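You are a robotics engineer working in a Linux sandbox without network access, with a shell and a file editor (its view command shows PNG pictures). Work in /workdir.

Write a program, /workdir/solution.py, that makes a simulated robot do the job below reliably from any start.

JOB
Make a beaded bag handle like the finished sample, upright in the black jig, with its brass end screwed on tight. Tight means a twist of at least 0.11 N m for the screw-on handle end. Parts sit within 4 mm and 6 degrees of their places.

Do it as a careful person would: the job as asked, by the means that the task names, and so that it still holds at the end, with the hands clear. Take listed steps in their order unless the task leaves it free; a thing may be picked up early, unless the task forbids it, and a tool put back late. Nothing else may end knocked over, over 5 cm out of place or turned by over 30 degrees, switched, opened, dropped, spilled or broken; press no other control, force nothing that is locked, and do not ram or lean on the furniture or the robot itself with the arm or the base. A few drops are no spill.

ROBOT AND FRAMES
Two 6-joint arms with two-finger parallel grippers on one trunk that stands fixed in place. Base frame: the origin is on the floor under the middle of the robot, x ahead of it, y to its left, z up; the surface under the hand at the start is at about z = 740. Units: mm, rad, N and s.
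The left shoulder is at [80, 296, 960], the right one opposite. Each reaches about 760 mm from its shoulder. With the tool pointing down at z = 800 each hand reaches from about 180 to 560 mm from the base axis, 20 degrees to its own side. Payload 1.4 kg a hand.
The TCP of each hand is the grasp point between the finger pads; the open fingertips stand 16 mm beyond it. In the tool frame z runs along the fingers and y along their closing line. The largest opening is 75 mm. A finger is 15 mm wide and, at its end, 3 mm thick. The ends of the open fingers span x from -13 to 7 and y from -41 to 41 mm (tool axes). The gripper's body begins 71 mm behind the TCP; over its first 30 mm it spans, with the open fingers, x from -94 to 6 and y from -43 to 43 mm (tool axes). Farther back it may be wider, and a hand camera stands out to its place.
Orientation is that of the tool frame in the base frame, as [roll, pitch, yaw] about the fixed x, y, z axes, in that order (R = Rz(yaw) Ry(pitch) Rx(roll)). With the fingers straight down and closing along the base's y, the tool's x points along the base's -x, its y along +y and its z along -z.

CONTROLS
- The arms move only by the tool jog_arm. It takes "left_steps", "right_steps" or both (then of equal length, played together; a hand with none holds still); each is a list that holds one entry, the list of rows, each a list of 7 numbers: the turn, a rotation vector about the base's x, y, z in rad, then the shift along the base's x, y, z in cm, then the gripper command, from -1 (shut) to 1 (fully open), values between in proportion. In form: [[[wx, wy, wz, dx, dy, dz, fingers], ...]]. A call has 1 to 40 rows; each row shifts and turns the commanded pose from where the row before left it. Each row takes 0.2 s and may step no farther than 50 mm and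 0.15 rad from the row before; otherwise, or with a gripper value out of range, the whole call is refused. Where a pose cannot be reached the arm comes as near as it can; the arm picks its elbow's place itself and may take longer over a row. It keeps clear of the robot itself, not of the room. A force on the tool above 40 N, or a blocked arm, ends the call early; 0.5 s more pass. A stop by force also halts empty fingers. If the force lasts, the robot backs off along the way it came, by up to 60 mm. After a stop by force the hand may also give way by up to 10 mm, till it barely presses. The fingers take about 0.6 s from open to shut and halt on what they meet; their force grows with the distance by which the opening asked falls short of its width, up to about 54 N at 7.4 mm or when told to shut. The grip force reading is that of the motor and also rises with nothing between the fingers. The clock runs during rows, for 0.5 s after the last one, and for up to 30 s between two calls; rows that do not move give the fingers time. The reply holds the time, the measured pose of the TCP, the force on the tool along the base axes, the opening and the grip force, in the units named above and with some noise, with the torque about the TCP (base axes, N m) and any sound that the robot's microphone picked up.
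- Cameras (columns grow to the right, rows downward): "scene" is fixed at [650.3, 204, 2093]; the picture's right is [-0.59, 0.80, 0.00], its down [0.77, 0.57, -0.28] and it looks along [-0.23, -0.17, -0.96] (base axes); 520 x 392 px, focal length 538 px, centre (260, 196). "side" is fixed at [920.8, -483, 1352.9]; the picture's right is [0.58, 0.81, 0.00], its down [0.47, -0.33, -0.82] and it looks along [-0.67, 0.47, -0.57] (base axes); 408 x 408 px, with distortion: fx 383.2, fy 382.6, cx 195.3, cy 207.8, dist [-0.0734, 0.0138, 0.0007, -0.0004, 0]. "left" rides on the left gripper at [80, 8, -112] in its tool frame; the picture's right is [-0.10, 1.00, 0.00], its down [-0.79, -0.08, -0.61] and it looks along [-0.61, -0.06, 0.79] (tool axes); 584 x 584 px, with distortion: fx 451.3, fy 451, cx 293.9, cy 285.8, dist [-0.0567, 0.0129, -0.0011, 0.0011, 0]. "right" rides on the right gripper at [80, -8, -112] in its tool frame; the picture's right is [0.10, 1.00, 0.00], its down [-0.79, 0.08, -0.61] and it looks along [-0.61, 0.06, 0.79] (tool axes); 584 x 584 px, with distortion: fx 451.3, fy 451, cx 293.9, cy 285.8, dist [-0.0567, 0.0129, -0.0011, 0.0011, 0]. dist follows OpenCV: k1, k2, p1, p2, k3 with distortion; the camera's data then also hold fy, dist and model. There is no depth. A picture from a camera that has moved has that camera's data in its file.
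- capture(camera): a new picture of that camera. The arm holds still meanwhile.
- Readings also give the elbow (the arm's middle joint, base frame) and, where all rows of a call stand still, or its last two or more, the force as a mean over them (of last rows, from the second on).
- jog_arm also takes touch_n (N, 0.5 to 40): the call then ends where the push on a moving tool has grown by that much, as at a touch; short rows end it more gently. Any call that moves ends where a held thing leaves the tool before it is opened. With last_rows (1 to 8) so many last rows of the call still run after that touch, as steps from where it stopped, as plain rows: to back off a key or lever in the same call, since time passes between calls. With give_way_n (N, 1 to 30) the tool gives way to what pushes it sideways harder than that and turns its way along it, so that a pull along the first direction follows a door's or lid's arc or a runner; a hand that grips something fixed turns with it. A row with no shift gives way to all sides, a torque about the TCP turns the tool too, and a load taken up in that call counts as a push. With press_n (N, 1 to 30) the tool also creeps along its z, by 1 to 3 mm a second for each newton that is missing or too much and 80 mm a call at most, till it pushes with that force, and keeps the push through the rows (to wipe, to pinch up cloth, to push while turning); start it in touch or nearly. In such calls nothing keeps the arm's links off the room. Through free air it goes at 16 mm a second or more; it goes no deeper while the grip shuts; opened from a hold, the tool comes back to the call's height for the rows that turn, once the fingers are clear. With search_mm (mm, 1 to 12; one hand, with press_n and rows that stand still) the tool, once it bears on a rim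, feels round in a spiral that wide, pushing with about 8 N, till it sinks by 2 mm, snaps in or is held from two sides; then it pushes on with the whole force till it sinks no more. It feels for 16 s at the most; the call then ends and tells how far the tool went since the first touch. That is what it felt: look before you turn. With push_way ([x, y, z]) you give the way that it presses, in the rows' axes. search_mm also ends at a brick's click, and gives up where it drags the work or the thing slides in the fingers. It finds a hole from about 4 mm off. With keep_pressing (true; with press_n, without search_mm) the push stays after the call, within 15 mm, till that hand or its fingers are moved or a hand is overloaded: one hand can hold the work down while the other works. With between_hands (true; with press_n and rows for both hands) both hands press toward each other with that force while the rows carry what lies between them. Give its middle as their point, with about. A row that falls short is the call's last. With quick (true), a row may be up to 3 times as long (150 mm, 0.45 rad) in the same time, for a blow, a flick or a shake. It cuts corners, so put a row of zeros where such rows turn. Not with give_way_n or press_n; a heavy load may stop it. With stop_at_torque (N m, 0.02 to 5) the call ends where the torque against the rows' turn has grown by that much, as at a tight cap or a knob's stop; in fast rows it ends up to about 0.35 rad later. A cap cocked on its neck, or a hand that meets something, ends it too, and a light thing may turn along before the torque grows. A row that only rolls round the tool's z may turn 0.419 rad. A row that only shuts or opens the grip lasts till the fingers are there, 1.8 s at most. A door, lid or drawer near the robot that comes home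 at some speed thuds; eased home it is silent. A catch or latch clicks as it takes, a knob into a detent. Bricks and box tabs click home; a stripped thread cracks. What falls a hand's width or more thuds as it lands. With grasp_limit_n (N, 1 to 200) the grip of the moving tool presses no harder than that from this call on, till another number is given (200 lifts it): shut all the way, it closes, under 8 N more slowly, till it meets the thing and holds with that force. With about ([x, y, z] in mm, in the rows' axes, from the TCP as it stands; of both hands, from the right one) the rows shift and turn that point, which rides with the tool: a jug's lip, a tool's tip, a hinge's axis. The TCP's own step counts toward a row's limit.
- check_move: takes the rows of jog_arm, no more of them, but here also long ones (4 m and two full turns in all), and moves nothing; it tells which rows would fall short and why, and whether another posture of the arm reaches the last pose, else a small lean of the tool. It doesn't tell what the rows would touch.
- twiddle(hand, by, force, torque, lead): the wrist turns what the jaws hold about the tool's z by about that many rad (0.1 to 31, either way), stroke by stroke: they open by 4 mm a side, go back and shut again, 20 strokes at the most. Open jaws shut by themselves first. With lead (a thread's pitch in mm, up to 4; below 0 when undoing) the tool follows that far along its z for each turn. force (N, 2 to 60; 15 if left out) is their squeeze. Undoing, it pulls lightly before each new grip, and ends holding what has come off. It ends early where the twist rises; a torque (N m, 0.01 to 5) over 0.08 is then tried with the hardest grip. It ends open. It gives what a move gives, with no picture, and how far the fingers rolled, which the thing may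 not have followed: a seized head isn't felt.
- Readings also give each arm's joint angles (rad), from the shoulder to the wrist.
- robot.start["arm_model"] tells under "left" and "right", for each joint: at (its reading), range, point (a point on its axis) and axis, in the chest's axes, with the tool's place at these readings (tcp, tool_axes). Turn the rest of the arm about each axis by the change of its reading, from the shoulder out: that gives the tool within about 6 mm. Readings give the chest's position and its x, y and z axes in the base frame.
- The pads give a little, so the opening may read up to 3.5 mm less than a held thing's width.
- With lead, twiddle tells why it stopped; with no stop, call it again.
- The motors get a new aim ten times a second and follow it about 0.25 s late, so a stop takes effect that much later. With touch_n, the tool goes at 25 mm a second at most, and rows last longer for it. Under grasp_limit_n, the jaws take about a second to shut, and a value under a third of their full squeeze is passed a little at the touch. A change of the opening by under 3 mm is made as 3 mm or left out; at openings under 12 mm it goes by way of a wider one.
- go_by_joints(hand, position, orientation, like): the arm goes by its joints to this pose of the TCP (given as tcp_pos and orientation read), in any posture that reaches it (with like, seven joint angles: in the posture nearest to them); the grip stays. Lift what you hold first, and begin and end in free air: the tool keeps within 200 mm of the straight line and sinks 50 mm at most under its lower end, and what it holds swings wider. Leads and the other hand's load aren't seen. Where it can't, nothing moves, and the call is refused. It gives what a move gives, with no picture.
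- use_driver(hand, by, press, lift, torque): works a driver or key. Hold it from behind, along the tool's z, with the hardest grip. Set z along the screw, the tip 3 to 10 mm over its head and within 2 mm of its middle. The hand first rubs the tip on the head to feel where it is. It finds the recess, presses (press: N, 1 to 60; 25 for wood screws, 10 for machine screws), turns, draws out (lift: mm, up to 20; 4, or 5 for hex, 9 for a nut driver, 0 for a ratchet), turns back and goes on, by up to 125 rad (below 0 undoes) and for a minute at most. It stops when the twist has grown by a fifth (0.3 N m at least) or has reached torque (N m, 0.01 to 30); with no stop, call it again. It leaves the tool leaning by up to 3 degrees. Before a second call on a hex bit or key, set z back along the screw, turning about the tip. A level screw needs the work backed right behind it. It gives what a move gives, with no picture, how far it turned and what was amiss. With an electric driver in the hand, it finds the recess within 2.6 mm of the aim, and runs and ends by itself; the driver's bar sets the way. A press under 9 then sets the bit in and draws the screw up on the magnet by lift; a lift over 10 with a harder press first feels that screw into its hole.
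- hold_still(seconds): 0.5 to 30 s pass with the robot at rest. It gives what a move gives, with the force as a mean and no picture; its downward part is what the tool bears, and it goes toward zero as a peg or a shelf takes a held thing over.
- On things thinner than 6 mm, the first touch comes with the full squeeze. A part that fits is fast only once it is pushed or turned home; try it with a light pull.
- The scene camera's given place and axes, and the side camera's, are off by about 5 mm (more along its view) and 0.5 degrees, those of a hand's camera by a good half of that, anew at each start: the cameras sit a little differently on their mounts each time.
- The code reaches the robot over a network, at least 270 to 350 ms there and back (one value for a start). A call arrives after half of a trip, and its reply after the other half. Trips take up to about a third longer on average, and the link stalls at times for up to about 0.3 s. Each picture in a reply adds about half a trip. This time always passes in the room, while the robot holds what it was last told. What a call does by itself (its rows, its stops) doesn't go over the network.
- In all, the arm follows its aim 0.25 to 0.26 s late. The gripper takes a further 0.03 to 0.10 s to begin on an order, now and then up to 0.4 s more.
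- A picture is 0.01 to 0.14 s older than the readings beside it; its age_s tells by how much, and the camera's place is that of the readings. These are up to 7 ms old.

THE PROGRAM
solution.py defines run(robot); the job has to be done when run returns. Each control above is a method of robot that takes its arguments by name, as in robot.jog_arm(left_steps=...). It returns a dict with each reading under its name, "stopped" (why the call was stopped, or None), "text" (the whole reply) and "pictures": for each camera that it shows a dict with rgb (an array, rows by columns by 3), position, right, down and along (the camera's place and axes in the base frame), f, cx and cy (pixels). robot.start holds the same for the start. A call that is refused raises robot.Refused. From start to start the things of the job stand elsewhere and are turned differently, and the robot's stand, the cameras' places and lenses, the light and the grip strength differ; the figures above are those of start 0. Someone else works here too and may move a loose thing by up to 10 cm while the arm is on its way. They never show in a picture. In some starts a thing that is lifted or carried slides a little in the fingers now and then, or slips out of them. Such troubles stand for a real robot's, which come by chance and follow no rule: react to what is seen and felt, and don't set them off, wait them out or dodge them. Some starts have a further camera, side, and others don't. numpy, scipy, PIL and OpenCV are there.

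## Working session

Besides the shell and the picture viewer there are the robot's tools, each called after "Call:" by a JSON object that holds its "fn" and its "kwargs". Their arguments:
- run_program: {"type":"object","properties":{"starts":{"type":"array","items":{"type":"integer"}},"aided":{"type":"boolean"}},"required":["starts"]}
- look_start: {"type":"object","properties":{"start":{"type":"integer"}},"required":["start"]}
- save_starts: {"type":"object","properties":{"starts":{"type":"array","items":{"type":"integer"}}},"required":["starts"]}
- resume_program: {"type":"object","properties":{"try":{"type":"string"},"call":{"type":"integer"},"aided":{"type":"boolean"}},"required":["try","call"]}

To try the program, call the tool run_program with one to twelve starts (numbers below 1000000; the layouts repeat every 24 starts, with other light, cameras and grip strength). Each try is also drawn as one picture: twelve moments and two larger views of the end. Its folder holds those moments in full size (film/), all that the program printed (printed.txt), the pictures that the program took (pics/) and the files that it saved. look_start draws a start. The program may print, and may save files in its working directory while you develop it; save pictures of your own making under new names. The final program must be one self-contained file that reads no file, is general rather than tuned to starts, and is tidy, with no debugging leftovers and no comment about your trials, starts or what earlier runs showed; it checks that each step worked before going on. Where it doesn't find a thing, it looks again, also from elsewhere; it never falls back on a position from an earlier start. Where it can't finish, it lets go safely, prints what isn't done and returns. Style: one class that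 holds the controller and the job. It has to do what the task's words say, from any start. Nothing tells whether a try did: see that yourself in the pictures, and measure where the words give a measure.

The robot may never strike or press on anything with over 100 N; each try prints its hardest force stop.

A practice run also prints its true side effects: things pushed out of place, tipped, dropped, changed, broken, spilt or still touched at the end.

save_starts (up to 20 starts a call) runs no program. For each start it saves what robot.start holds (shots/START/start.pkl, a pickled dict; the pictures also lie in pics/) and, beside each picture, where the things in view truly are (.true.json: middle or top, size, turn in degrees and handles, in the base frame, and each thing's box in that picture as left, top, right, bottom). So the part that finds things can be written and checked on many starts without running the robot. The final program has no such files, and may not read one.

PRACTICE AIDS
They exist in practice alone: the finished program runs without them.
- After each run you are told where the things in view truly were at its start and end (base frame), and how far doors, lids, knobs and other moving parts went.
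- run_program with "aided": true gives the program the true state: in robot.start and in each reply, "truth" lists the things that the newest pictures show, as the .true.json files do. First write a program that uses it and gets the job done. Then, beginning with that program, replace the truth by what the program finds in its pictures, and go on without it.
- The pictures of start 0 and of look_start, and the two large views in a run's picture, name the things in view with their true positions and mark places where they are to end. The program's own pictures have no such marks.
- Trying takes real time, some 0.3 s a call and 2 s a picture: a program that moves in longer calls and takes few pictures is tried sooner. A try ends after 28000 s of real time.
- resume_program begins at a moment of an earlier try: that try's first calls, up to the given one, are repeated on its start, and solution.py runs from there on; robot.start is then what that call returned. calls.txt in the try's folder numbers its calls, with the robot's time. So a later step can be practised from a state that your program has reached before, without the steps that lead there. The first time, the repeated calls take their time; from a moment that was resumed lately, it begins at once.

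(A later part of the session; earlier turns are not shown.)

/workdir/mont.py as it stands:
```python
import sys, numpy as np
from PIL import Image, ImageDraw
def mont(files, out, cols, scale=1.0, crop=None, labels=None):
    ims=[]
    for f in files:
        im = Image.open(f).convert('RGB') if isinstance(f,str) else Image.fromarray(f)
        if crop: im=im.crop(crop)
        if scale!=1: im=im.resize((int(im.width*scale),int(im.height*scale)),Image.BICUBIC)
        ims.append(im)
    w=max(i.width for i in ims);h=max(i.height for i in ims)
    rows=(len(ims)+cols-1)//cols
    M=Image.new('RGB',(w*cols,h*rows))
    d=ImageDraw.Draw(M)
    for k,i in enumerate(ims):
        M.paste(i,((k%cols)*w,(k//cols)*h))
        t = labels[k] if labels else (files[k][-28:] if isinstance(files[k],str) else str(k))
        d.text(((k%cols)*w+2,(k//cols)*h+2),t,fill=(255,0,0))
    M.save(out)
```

View /workdir/v/a.png

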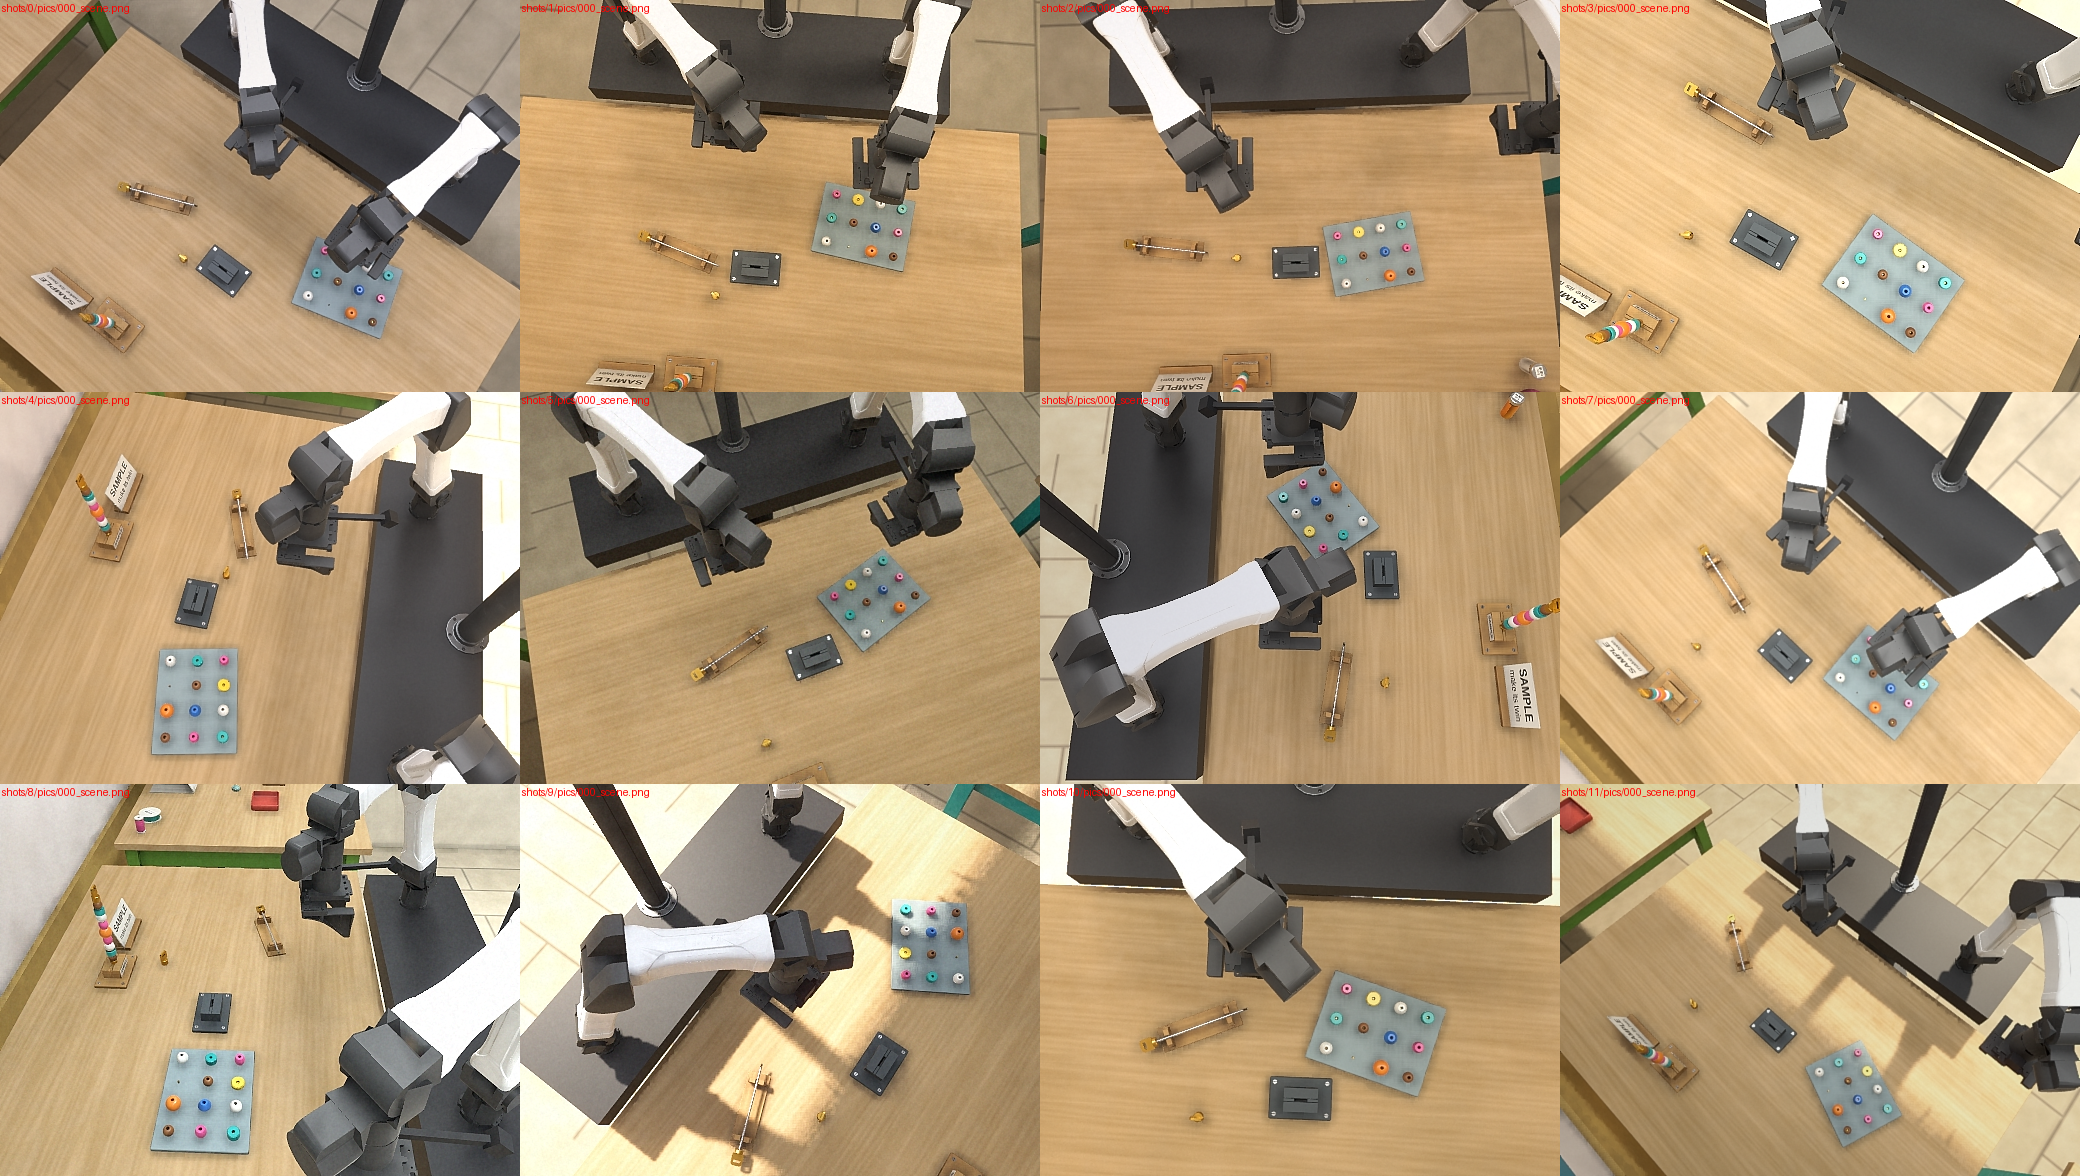

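View /workdir/v/b.png

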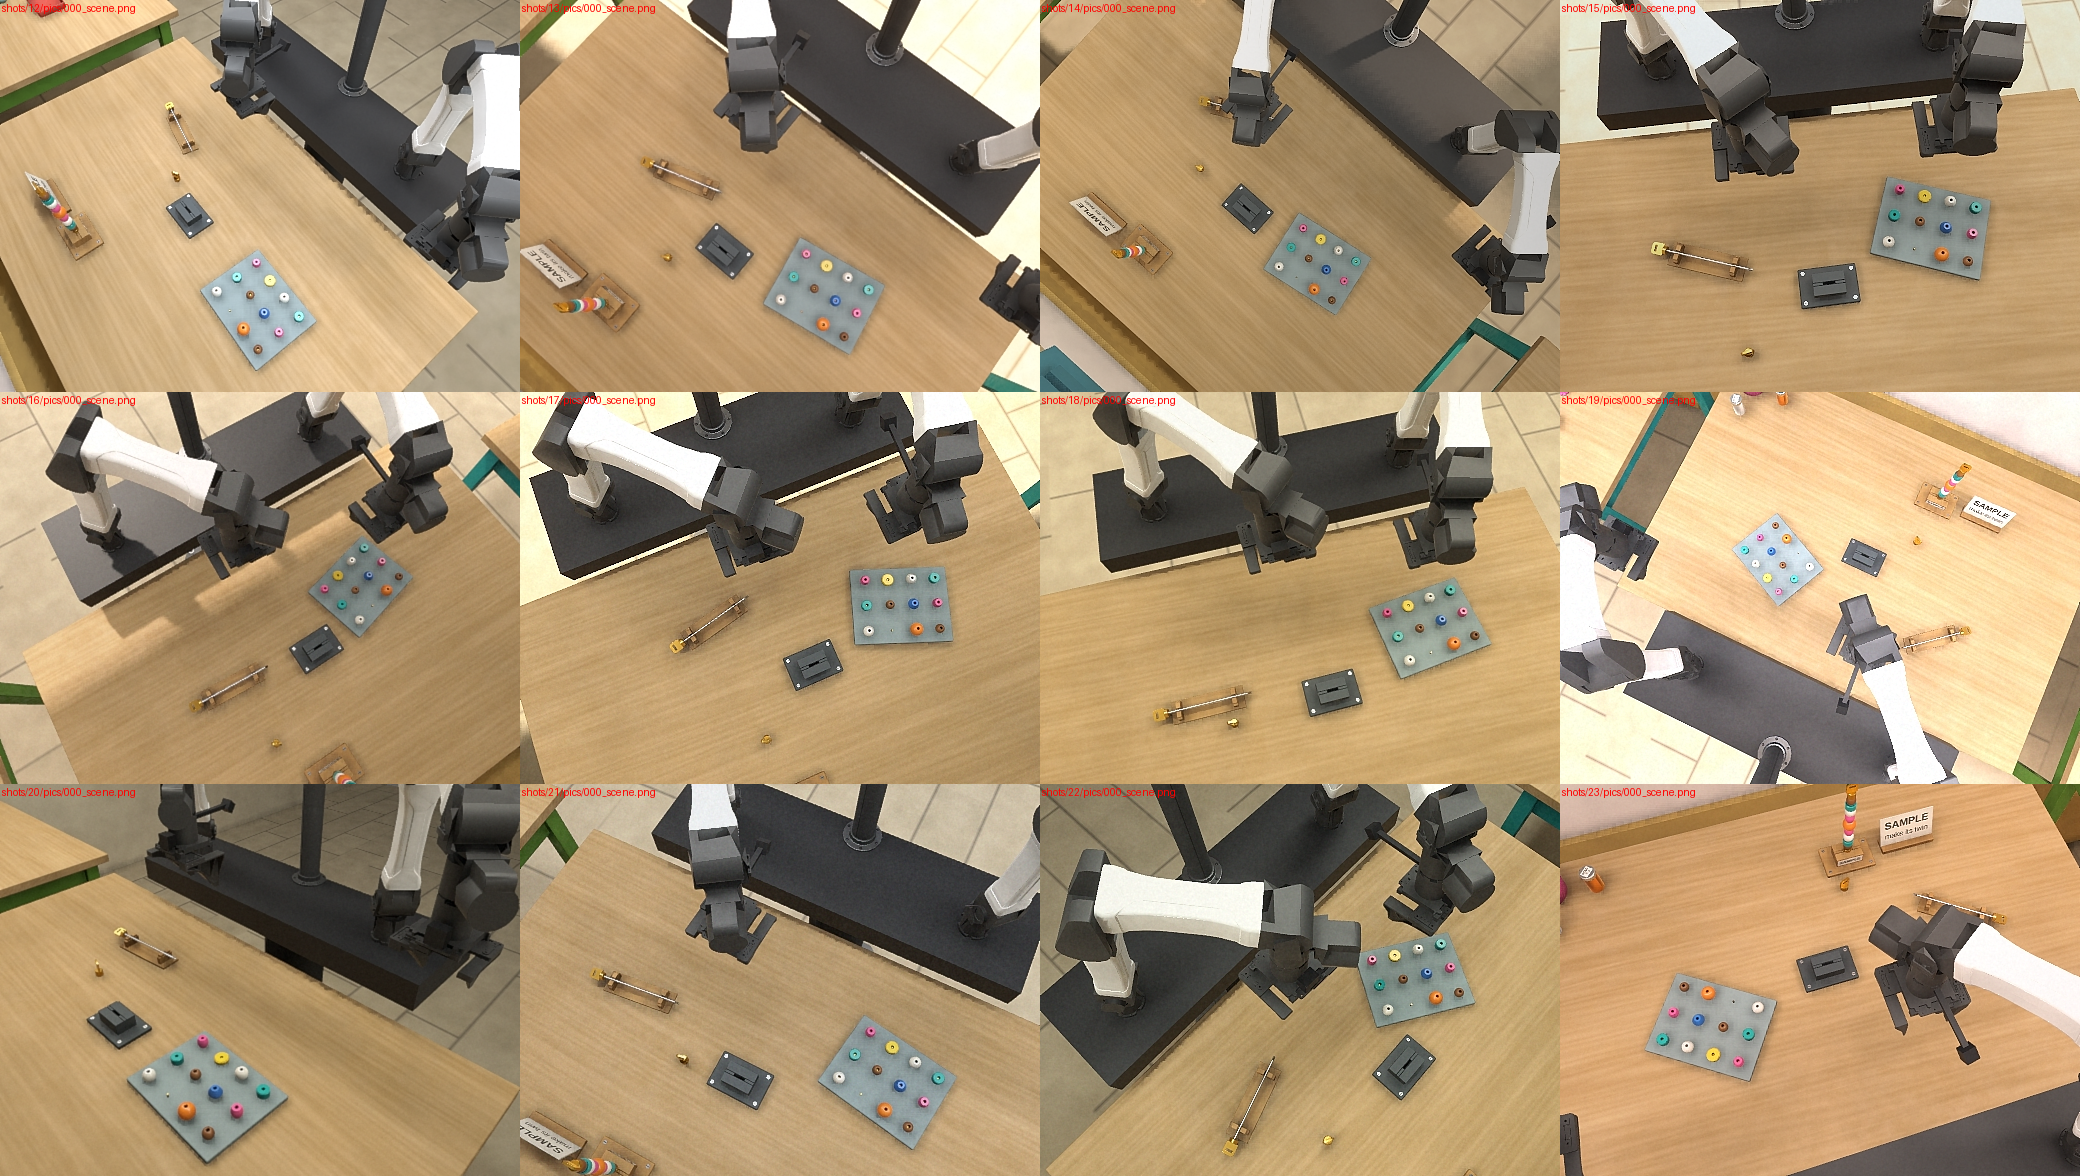

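View /workdir/v/c.png

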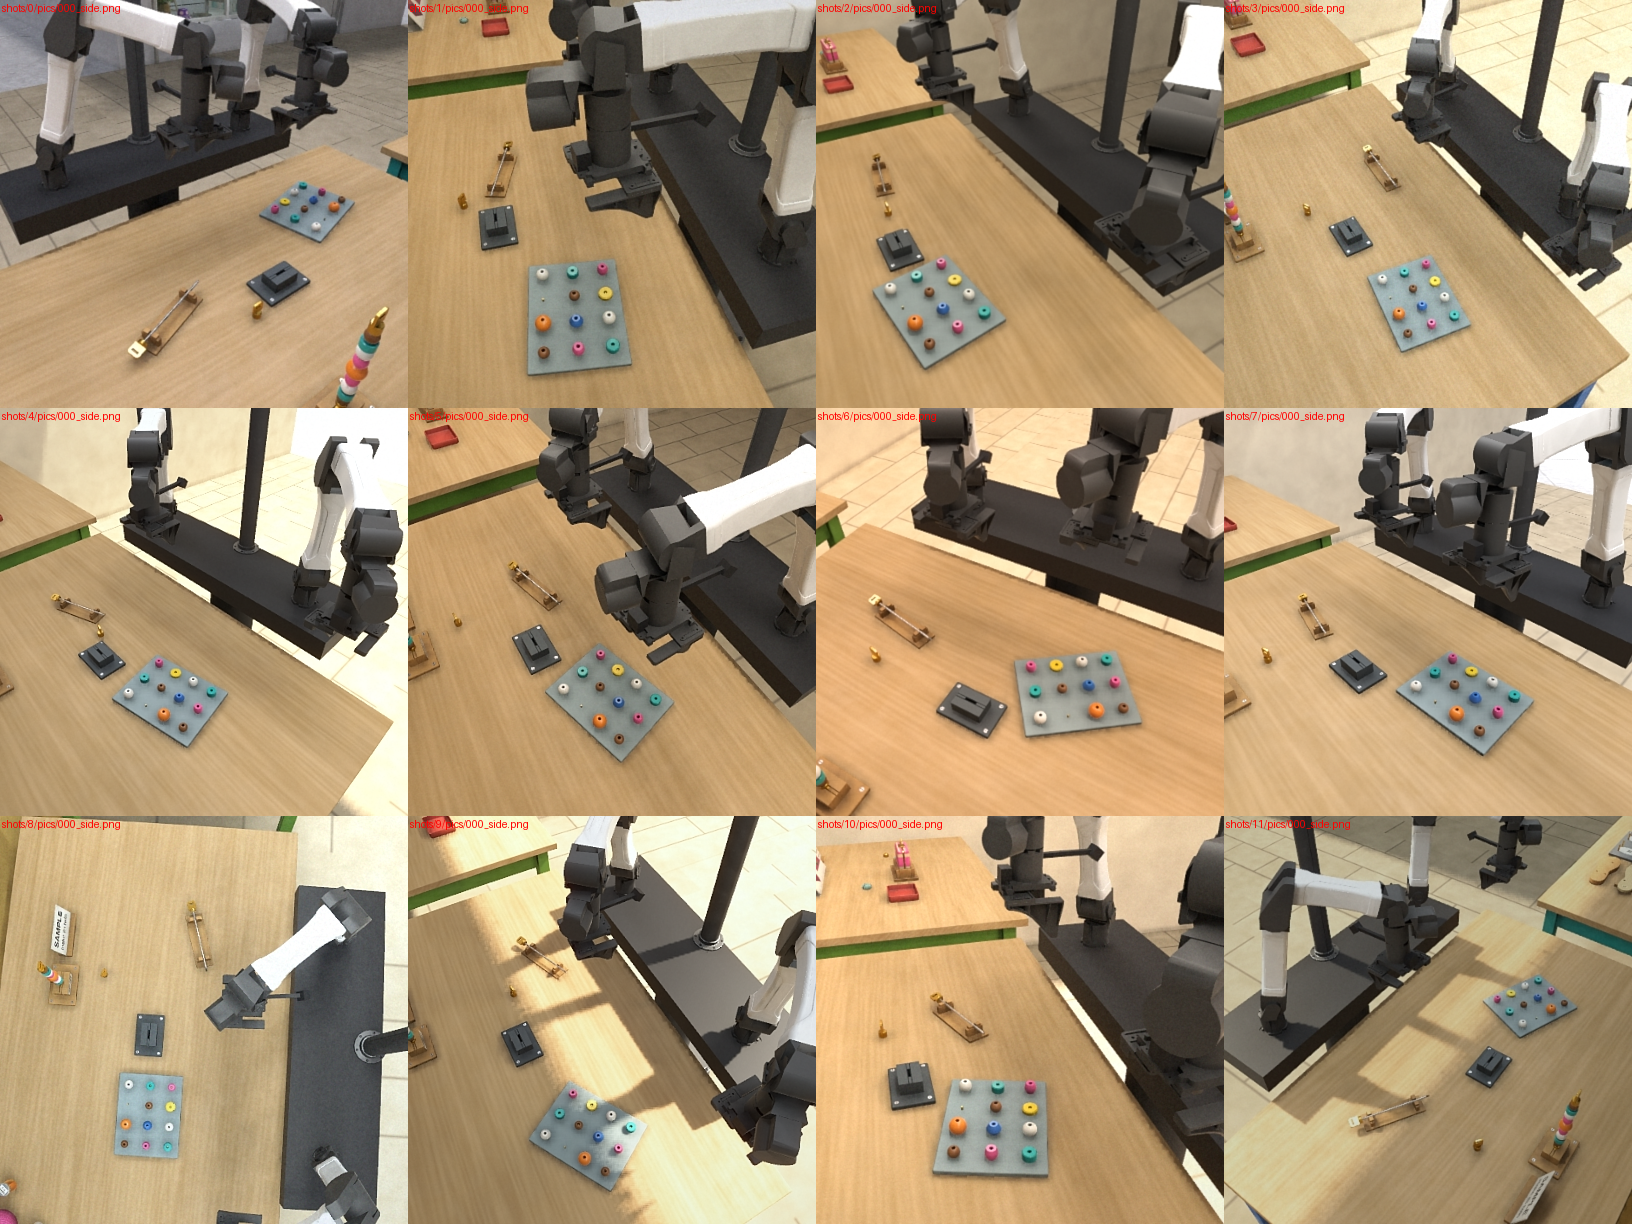

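```bash
cd /workdir; cat > tr.py <<'E'
import json,glob,pickle,numpy as np
def truth(i):
    T={}
    for f in glob.glob(f'shots/{i}/pics/*.true.json'):
        for t in json.load(open(f))['things']:
            T[(t['name'],tuple(t['centre']))]=t
    return list(T.values())
def start(i): return pickle.load(open(f'shots/{i}/start.pkl','rb'))
E
python3 -c "
from tr import *
for i in range(40):
    T=truth(i); s=start(i)
    o=''
    for n in ['handle rod','rod rest','screw-on handle end','bead board']:
        for t in T:
            if t['name']==n: o+=f\" {n[:6]} {[int(x) for x in t['centre']]} {t['yaw']:.0f}|\"
    print(i,o,len(T),[t['name'] for t in T if 'bead' not in t['name'] and 'rod' not in t['name'] and 'end' not in t['name']], list(s['pictures'].keys())[3:], s['left_tcp_pos'],s['right_tcp_pos'], s['chest position'])
"
python3 -c "
from mont import *
from PIL import Image
def c(f,b,s): return np.array(Image.open(f).convert('RGB').crop(b).resize((int((b[2]-b[0])*s),int((b[3]-b[1])*s)),Image.LANCZOS))
mont([c('shots/0/pics/000_side.png',(308,290,408,408),5),c('shots/8/pics/000_scene.png',(60,90,160,208),5),c('shots/23/pics/000_scene.png',(250,0,350,118),5),c('shots/11/pics/000_side.png',(300,260,400,378),5),c('shots/4/pics/000_scene.png',(60,70,160,188),5),c('shots/12/pics/000_scene.png',(10,160,110,278),5)],'v/a.png',3)
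"
```

```text
0  handle [501, -250, 766] -158| rod re [497, -243, 755] -68| screw- [587, -98, 759] -88| bead b [399, 269, 748] -75| 15 [] ['side'] [318.0, 232.1, 967.7] [267.2, -52.9, 968.0] [0.1, 0.1, 960.1]
1  handle [524, -187, 766] 163| rod re [525, -180, 755] -107| screw- [623, -90, 759] -123| bead b [426, 257, 748] -99| 15 [] ['side'] [313.6, 240.4, 1014.4] [264.2, -67.7, 1016.1] [0.1, -0.2, 960.0]
2  handle [504, -323, 766] 172| rod re [504, -316, 755] -98| screw- [534, -148, 759] -90| bead b [535, 197, 748] -82| 15 [] ['side'] [249.5, 477.2, 967.4] [308.5, -125.8, 1005.2] [0.0, 0.0, 960.0]
3  handle [355, -190, 766] 179| rod re [355, -183, 755] -91| screw- [617, -140, 759] -63| bead b [499, 271, 748] -97| 15 [] ['side'] [224.3, 505.1, 967.4] [272.1, -26.9, 967.2] [-0.1, 0.1, 960.2]
4  handle [490, -231, 766] -160| rod re [487, -225, 755] -70| screw- [497, -87, 759] -104| bead b [492, 223, 748] -78| 15 [] ['side'] [234.9, 490.7, 965.5] [270.0, -42.8, 1004.9] [-0.2, 0.1, 959.9]
5  handle [472, -183, 766] -165| rod re [470, -176, 755] -75| screw- [692, -172, 759] -85| bead b [462, 199, 748] -73| 15 [] ['side'] [354.2, 233.6, 967.8] [309.4, -126.7, 968.0] [0.1, 0.0, 960.2]
6  handle [436, -269, 766] 170| rod re [437, -262, 755] -100| screw- [544, -252, 759] -102| bead b [413, 163, 748] -55| 15 [] ['side'] [300.3, 145.3, 1027.1] [297.9, -148.6, 968.2] [0.1, 0.0, 960.1]
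7  handle [519, -248, 766] 168| rod re [521, -241, 755] -102| screw- [685, -175, 759] -77| bead b [432, 217, 748] -87| 15 [] ['side'] [339.2, 202.1, 967.8] [314.0, -111.3, 968.1] [-0.1, -0.2, 960.1]
8  handle [430, -295, 766] -164| rod re [427, -288, 755] -74| screw- [695, -169, 759] -113| bead b [535, 225, 748] -90| 15 [] ['side'] [243.4, 483.1, 966.3] [265.5, -64.2, 968.0] [0.1, 0.0, 960.0]
9  handle [380, -251, 766] -159| rod re [377, -244, 755] -69| screw- [509, -168, 759] -82| bead b [501, 304, 748] -59| 15 [] ['side'] [226.2, 502.9, 988.6] [271.0, -30.0, 967.9] [0.0, -0.0, 959.9]
10  handle [424, -207, 766] -158| rod re [421, -200, 755] -68| screw- [592, -193, 759] -94| bead b [419, 141, 748] -107| 15 [] ['side'] [251.7, 470.8, 1020.6] [261.9, -74.5, 1018.7] [-0.0, 0.0, 960.0]
11  handle [427, -277, 766] 149| rod re [430, -271, 755] -121| screw- [654, -227, 759] -125| bead b [528, 281, 748] -112| 15 [] ['side'] [231.5, 496.9, 967.2] [263.0, -68.7, 967.5] [-0.2, -0.1, 959.9]
12  handle [408, -266, 766] 167| rod re [409, -258, 755] -103| screw- [513, -121, 759] -65| bead b [559, 308, 748] -91| 15 [] ['side'] [222.0, 507.1, 967.3] [270.1, -43.3, 967.4] [0.0, -0.0, 959.8]
13  handle [479, -195, 766] -163| rod re [476, -188, 755] -73| screw- [647, -94, 759] -65| bead b [480, 247, 748] -81| 15 [] ['side'] [230.7, 500.4, 968.0] [266.8, -65.9, 1001.9] [0.0, -0.1, 960.1]
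14  handle [369, -194, 766] -153| rod re [365, -188, 755] -63| screw- [553, -167, 759] -75| 14 [] ['side'] [236.1, 493.1, 967.2] [316.5, -104.3, 967.7] [-0.0, 0.0, 960.0]
15  handle [467, -249, 766] 160| rod re [469, -242, 755] -110| screw- [660, -171, 759] -80| bead b [452, 233, 748] -112| 15 [] ['side'] [322.8, 227.7, 967.9] [318.4, -101.6, 968.0] [0.1, -0.0, 959.9]
16  handle [515, -236, 766] 176| rod re [515, -229, 755] -94| screw- [684, -210, 759] -125| bead b [471, 199, 748] -76| 15 [] ['side'] [361.4, 228.8, 967.6] [264.3, -67.8, 967.8] [-0.0, -0.2, 960.0]
17  handle [370, -181, 766] -167| rod re [368, -174, 755] -77| screw- [660, -161, 759] -108| bead b [503, 246, 748] -111| 15 [] ['side'] [316.7, 236.5, 990.8] [268.4, -43.9, 968.1] [0.2, -0.1, 959.8]
18  handle [510, -277, 766] 180| rod re [509, -270, 755] -90| screw- [562, -222, 759] -94| bead b [458, 261, 748] -84| 15 [] ['side'] [321.3, 230.7, 967.8] [265.2, -59.8, 967.6] [-0.1, -0.0, 959.8]
19  handle [413, -289, 766] -140| rod re [408, -284, 755] -50| screw- [662, -126, 759] -122| bead b [433, 238, 748] -115| 15 [] ['side'] [231.8, 493.8, 1014.7] [264.5, -65.5, 992.2] [0.1, 0.2, 960.1]
20  handle [355, -181, 766] -174| rod re [354, -174, 755] -84| screw- [484, -184, 759] -108| bead b [538, 254, 748] -92| 15 [] ['side'] [230.9, 498.4, 967.5] [269.2, -40.0, 968.0] [-0.1, -0.1, 960.1]
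21  handle [480, -301, 766] -174| rod re [479, -294, 755] -84| screw- [567, -126, 759] -79| bead b [411, 272, 748] -100| 15 [] ['side'] [224.4, 499.2, 1000.5] [319.3, -97.0, 967.7] [0.1, -0.0, 959.9]
22  handle [369, -276, 766] -162| rod re [366, -269, 755] -72| screw- [530, -222, 759] -117| bead b [441, 170, 748] -123| 15 [] ['side'] [345.9, 190.7, 969.4] [259.9, -81.4, 998.6] [-0.1, 0.1, 960.2]
23  handle [597, -324, 766] 144| rod re [600, -318, 755] -126| screw- [733, -99, 759] -70| 14 [] ['side'] [228.4, 495.8, 1028.9] [320.2, -95.8, 968.0] [-0.1, -0.0, 959.9]
24  handle [501, -250, 766] -158| rod re [498, -243, 755] -68| screw- [587, -98, 759] -88| bead b [399, 269, 748] -75| 15 [] ['side'] [331.6, 214.4, 968.0] [271.3, -30.7, 992.2] [-0.0, 0.2, 960.0]
25  handle [524, -187, 766] 163| rod re [525, -180, 755] -107| screw- [623, -90, 759] -123| bead b [426, 257, 748] -99| 15 [] ['side'] [221.6, 505.0, 966.8] [268.6, -48.8, 989.8] [0.0, -0.1, 960.1]
26  handle [504, -323, 766] 172| rod re [504, -316, 755] -98| screw- [534, -148, 759] -90| 14 [] ['side'] [250.8, 480.4, 968.5] [310.0, -122.6, 967.9] [0.1, 0.0, 960.1]
27  handle [355, -190, 766] 179| rod re [355, -183, 755] -91| screw- [617, -140, 759] -63| bead b [499, 271, 748] -97| 15 [] ['side'] [224.3, 504.8, 1010.2] [268.9, -43.2, 968.2] [0.2, -0.0, 960.1]
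28  handle [490, -232, 766] -160| rod re [487, -225, 755] -70| screw- [497, -87, 759] -104| bead b [492, 223, 748] -78| 15 [] ['side'] [236.8, 494.5, 965.7] [316.5, -108.1, 967.9] [0.2, 0.1, 959.9]
29  handle [472, -183, 766] -165| rod re [470, -176, 755] -75| screw- [692, -172, 759] -85| bead b [462, 199, 748] -73| 15 [] ['side'] [348.1, 187.9, 967.8] [318.0, -104.0, 967.7] [-0.1, -0.1, 959.9]
30  handle [436, -269, 766] 170| rod re [437, -262, 755] -100| screw- [544, -252, 759] -102| bead b [413, 163, 748] -55| 15 [] ['side'] [347.4, 189.2, 968.1] [348.7, -183.9, 967.7] [0.2, -0.1, 960.0]
31  handle [519, -248, 766] 168| rod re [521, -241, 755] -102| screw- [685, -175, 759] -77| bead b [432, 217, 748] -87| 15 [] ['side'] [334.3, 209.8, 991.1] [266.7, -55.8, 967.9] [0.1, 0.2, 960.1]
32  handle [430, -295, 766] -164| rod re [427, -289, 755] -74| screw- [695, -169, 759] -113| 14 [] ['side'] [245.7, 485.6, 1017.6] [310.3, -124.3, 968.2] [0.1, 0.0, 959.9]
33  handle [380, -251, 766] -159| rod re [377, -244, 755] -69| screw- [509, -168, 759] -82| bead b [501, 304, 748] -59| 15 [] ['side'] [305.0, 252.0, 1015.0] [271.6, -29.6, 968.1] [0.1, -0.1, 960.0]
34  handle [424, -207, 766] -158| rod re [421, -200, 755] -68| screw- [592, -193, 759] -94| bead b [419, 141, 748] -107| 15 [] ['side'] [253.6, 473.7, 968.3] [303.8, -137.3, 967.9] [0.2, -0.0, 960.0]
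35  handle [427, -277, 766] 149| rod re [430, -271, 755] -121| screw- [654, -228, 759] -125| bead b [528, 281, 748] -112| 15 [] ['side'] [232.1, 498.3, 1000.0] [262.4, -81.0, 1021.9] [0.0, 0.2, 959.9]
36  handle [407, -266, 766] 167| rod re [409, -259, 755] -103| screw- [513, -121, 759] -65| bead b [559, 308, 748] -91| 15 [] ['side'] [221.8, 505.9, 967.2] [272.1, -29.5, 967.5] [0.1, -0.1, 960.1]
37  handle [479, -195, 766] -163| rod re [476, -188, 755] -73| screw- [647, -94, 759] -65| bead b [480, 247, 748] -81| 15 [] ['side'] [327.2, 222.6, 967.9] [269.1, -50.4, 967.8] [-0.1, -0.2, 960.0]
38  handle [369, -194, 766] -153| rod re [365, -188, 755] -63| screw- [553, -167, 759] -75| bead b [536, 237, 748] -81| 15 [] ['side'] [370.1, 211.7, 967.6] [260.8, -82.7, 995.7] [-0.1, -0.1, 959.9]
39  handle [467, -249, 766] 160| rod re [469, -242, 755] -110| screw- [660, -171, 759] -80| bead b [452, 233, 748] -112| 15 [] ['side'] [320.0, 230.4, 1000.5] [317.0, -104.0, 967.9] [0.1, 0.0, 960.2]
```

View /workdir/v/a.png

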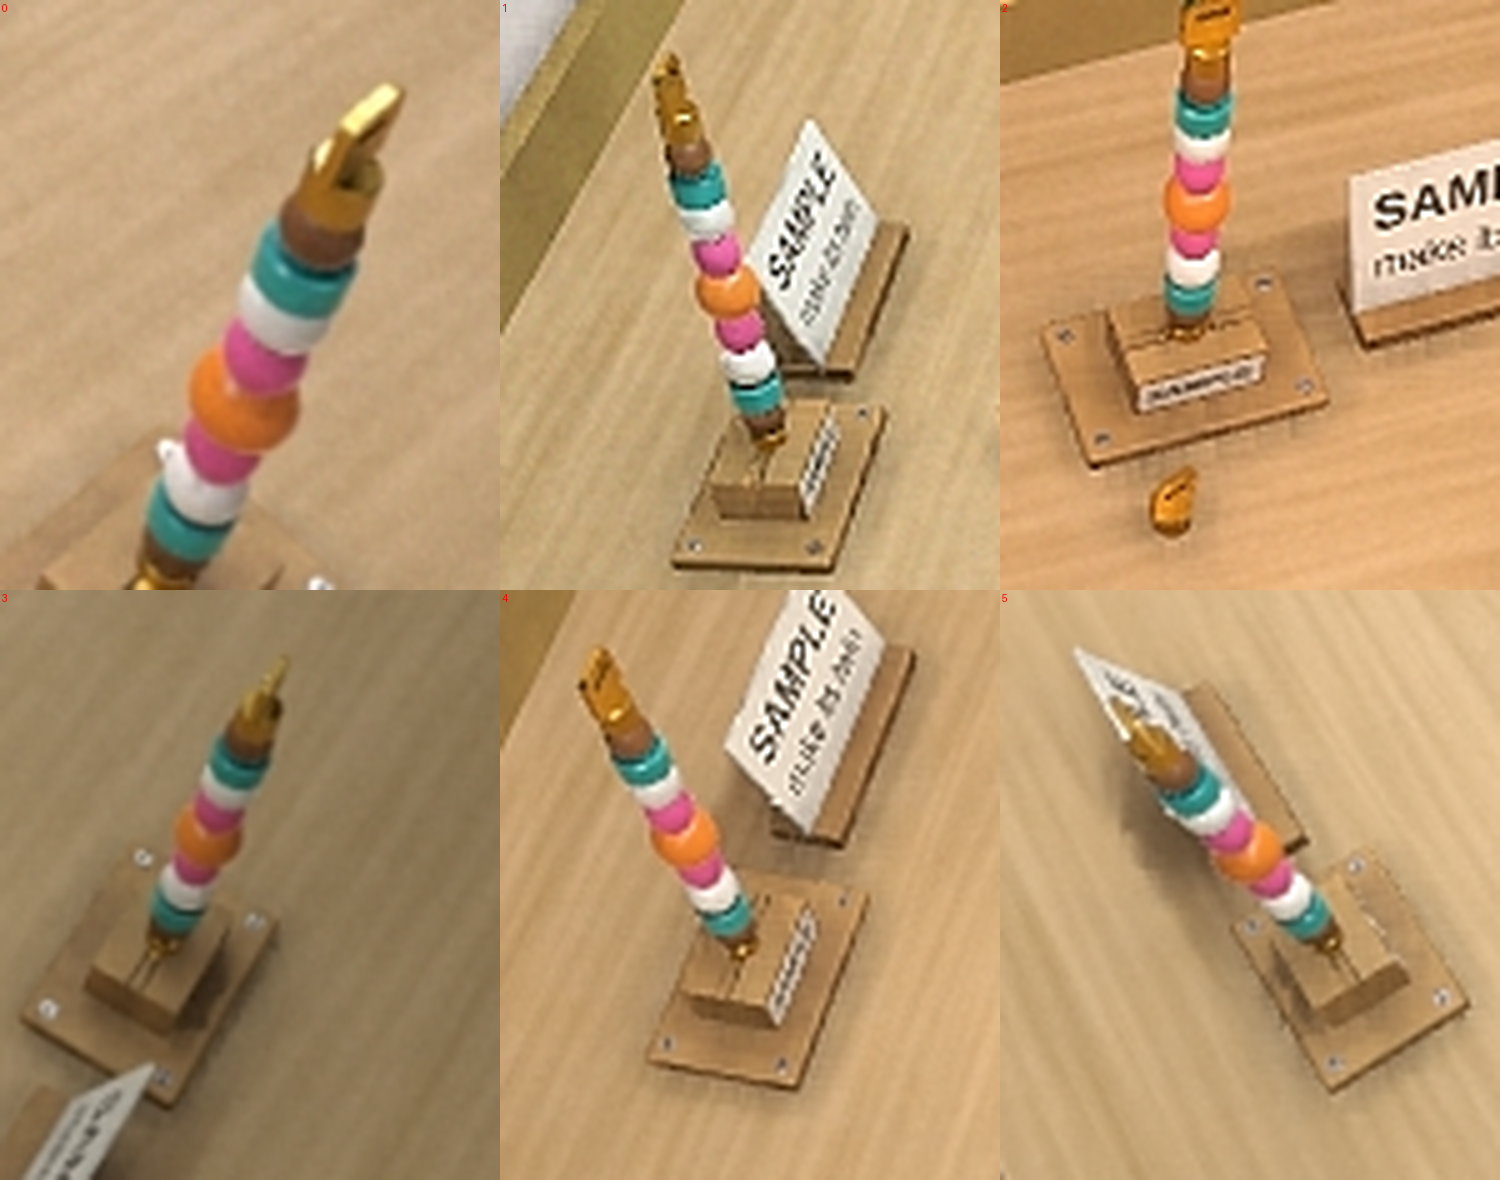

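Call:
{"fn": "look_start", "kwargs": {"start": 8}}

```text
time_s: 0.0
left_tcp_pos: [243.4, 483.1, 966.3]
left_orientation: [3.13, 0.0, -3.141]
left_force: [0.6, 0.1, 0.0]
left_torque: [0.03, 0.04, -0.01]
left_width: 75.1
left_gripper_force: 0.1
left_joint angles: [-0.672, 0.07, 0.0, 1.808, 1.257, 1.58, -0.674]
left_elbow: [89.9, 324.0, 1223.0]
right_tcp_pos: [265.5, -64.2, 968.0]
right_orientation: [3.14, 0.0, 3.142]
right_force: [0.4, -0.3, 0.0]
right_torque: [0.01, 0.04, 0.0]
right_width: 75.1
right_gripper_force: 0.0
right_joint angles: [0.757, 0.272, 0.0, 1.564, 1.306, 1.571, 0.756]
right_elbow: [126.1, -237.9, 1214.2]
chest position: [0.1, 0.0, 960.0]
chest axes: [[1.0, 0.0, 0.0], [0.0, 1.0, 0.0], [0.0, 0.0, 1.0]]
pictures: runs/003_start8/pics/000_scene.png, runs/003_start8/pics/000_right.png, runs/003_start8/pics/000_left.png, runs/003_start8/pics/000_side.png
```

View /workdir/runs/003_start8/pics/000_scene.png

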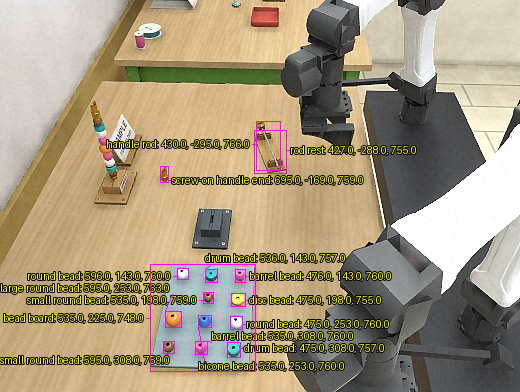

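```bash
cd /workdir; python3 -c "
from mont import *
mont([f'shots/{i}/pics/000_right.png' for i in range(12)],'v/a.png',4,0.85)
mont([f'shots/{i}/pics/000_left.png' for i in range(12)],'v/b.png',4,0.85)
"
```

```text
(no output)
```

View /workdir/v/a.png

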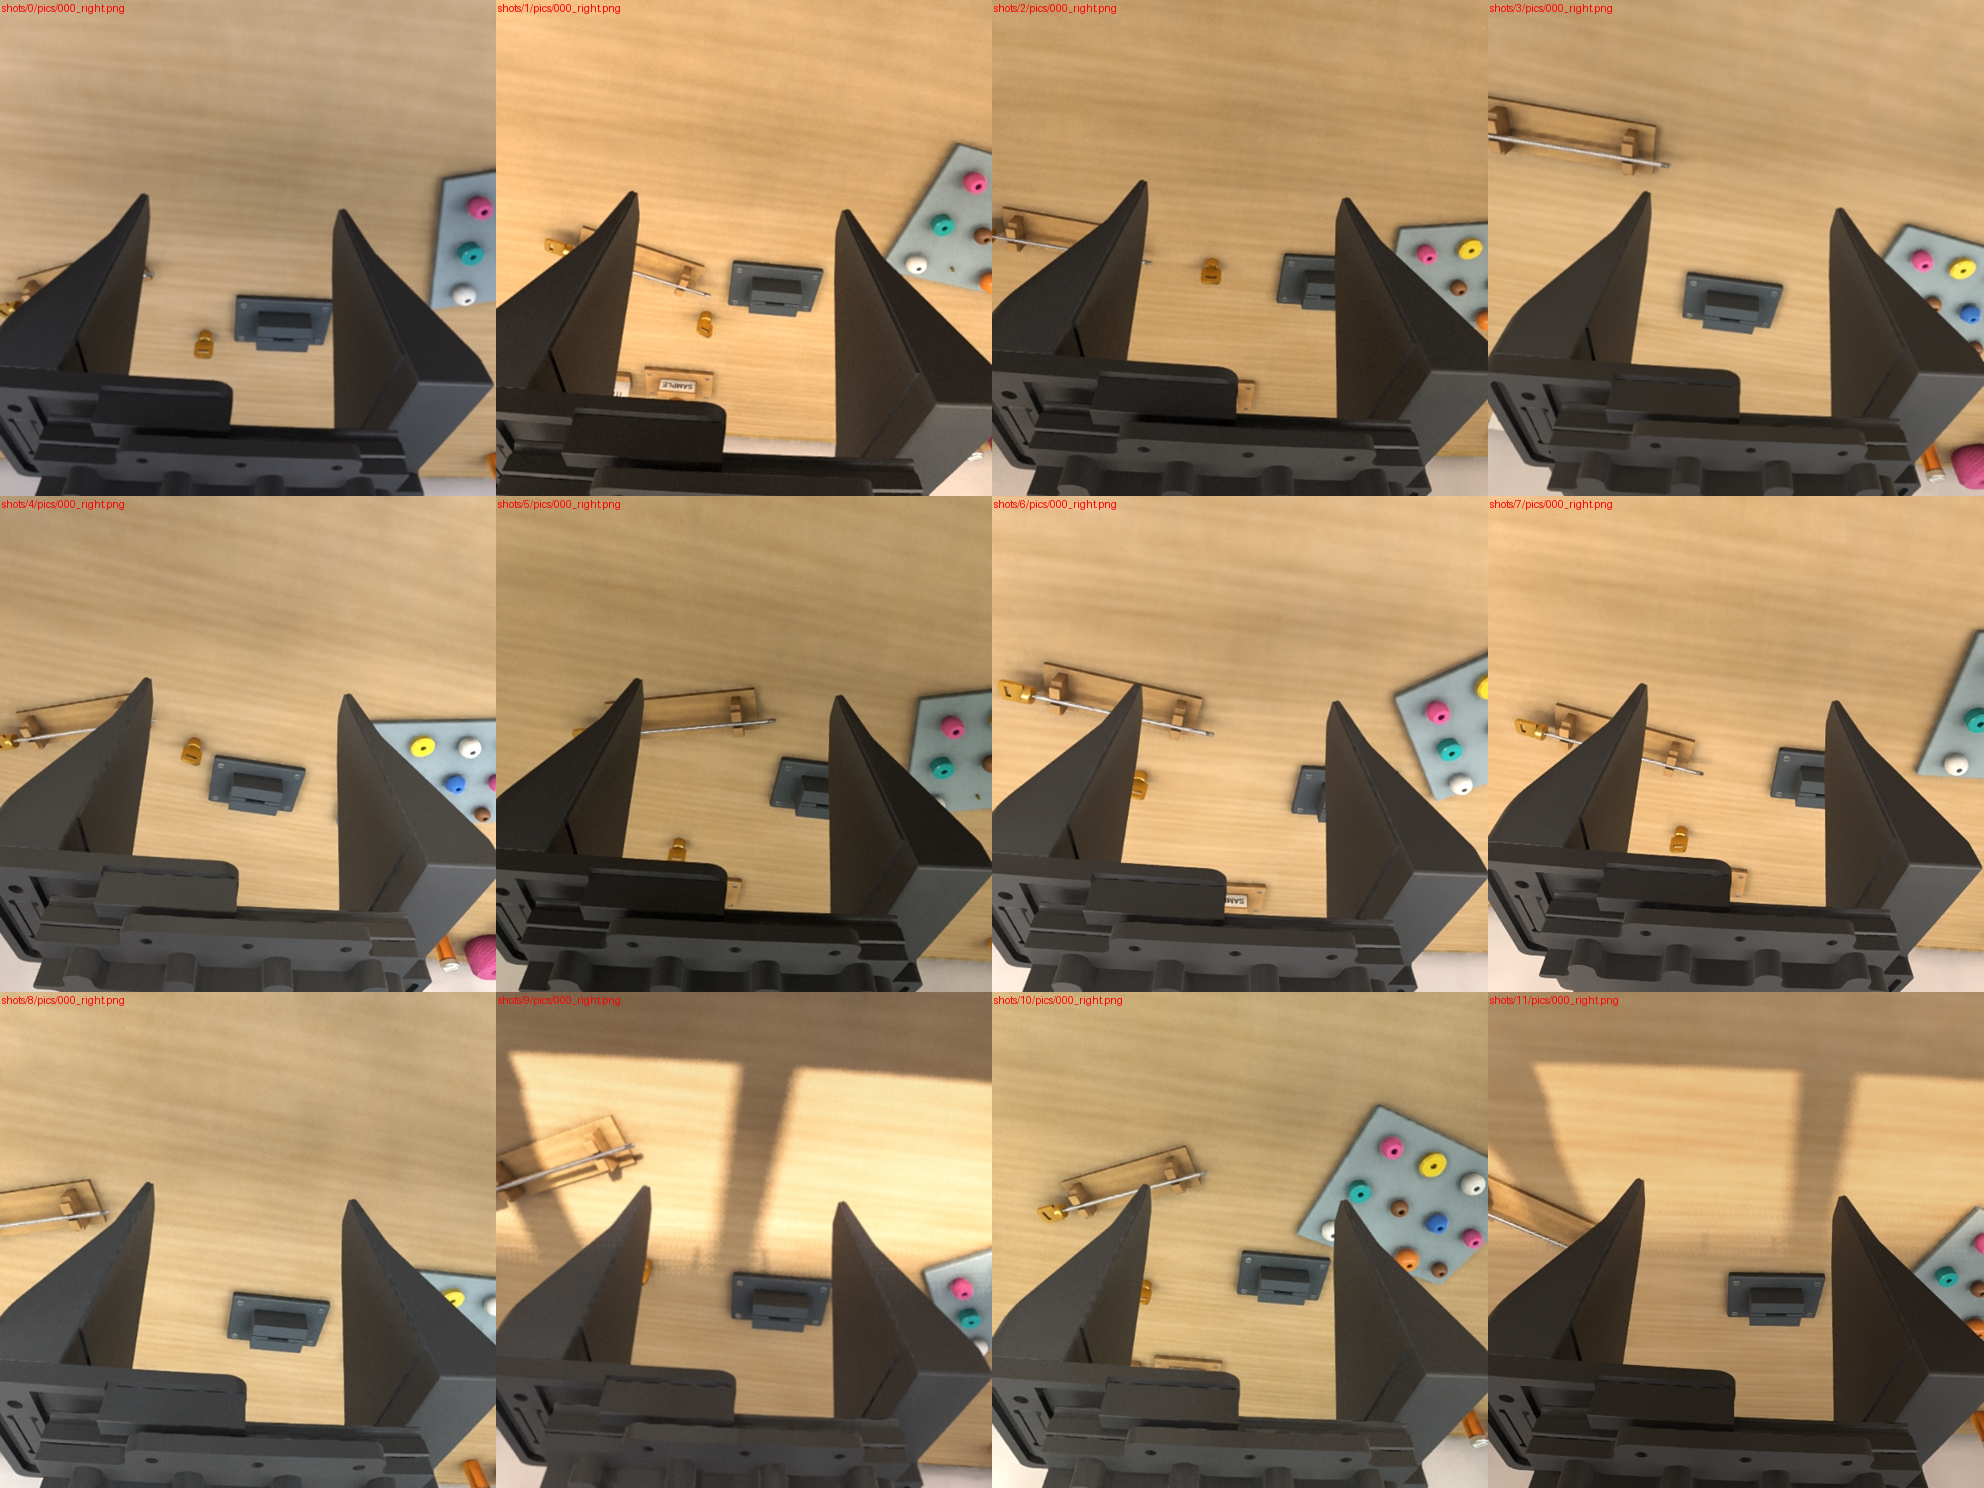

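```bash
cd /workdir; cat > geo0.py <<'E'
import numpy as np, cv2
def project(p,X):
    X=np.asarray(X,float)-p['position']
    R=np.array([p['right'],p['down'],p['along']])
    c=X@R.T
    x=c[...,0]/c[...,2];y=c[...,1]/c[...,2]
    if 'dist' in p:
        k1,k2,p1,p2,k3=p['dist'];r2=x*x+y*y;d=1+k1*r2+k2*r2*r2+k3*r2**3
        x,y=x*d+2*p1*x*y+p2*(r2+2*x*x),y*d+p1*(r2+2*y*y)+2*p2*x*y
    return np.stack([p['f']*x+p['cx'],p.get('fy',p['f'])*y+p['cy']],-1)
def ortho(p,z,x0,x1,y0,y1,res):
    xs=np.arange(x0,x1,res);ys=np.arange(y0,y1,res)
    X,Y=np.meshgrid(xs,ys,indexing='ij')
    uv=project(p,np.stack([X,Y,np.full_like(X,z)],-1)).astype(np.float32)
    return cv2.remap(p['rgb'],uv[...,0],uv[...,1],cv2.INTER_CUBIC)
E
python3 -c "
from tr import *; from geo0 import *; from mont import *
ims=[]
for i in range(24):
    s=start(i); p=s['pictures']['scene']
    o=ortho(p,755,380,680,-160,140,1.0)
    g=o.max(2); m=(g<0.62*np.median(g)).astype(np.uint8)
    m=cv2.morphologyEx(m,cv2.MORPH_CLOSE,np.ones((9,9)));m=cv2.morphologyEx(m,cv2.MORPH_OPEN,np.ones((15,15)))
    for c in cv2.findContours(m,0,1)[0]:
        (a,b),(w,h),an=cv2.minAreaRect(c)
        if 5000<w*h<12000: print(i,round(b+380),round(a-160),round(w),round(h),round(an), 'rL',round(np.hypot(b+320,a-460)),'rR',round(np.hypot(b+320,a+140)))
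    ims.append(o)
mont(ims,'v/a.png',8,0.7)
"
```

```text
0 544 11 120 79 0 rL 563 rR 575
1 537 -9 80 120 90 rL 568 rR 559
2 545 2 80 119 90 rL 569 rR 572
3 557 9 118 79 0 rL 576 rR 586
4 550 -1 79 120 90 rL 575 rR 574
5 552 1 79 118 90 rL 575 rR 576
6 548 2 80 119 90 rL 572 rR 574
7 551 -2 78 118 90 rL 576 rR 574
8 548 10 79 122 90 rL 567 rR 578
9 562 -4 81 121 90 rL 588 rR 583
10 544 -17 119 79 0 rL 579 rR 561
11 558 -4 79 119 90 rL 583 rR 579
12 548 10 79 121 90 rL 568 rR 578
13 538 -10 79 119 90 rL 570 rR 559
14 549 5 79 118 90 rL 572 rR 577
15 563 -3 80 118 90 rL 587 rR 584
16 556 3 78 118 90 rL 578 rR 581
17 553 1 120 80 1 rL 577 rR 578
18 554 10 79 118 90 rL 572 rR 583
19 544 1 80 118 90 rL 569 rR 570
20 552 17 80 126 90 rL 568 rR 585
21 551 -2 80 121 90 rL 577 rR 574
22 554 -6 79 118 90 rL 582 rR 575
23 540 9 81 120 90 rL 561 rR 570
```

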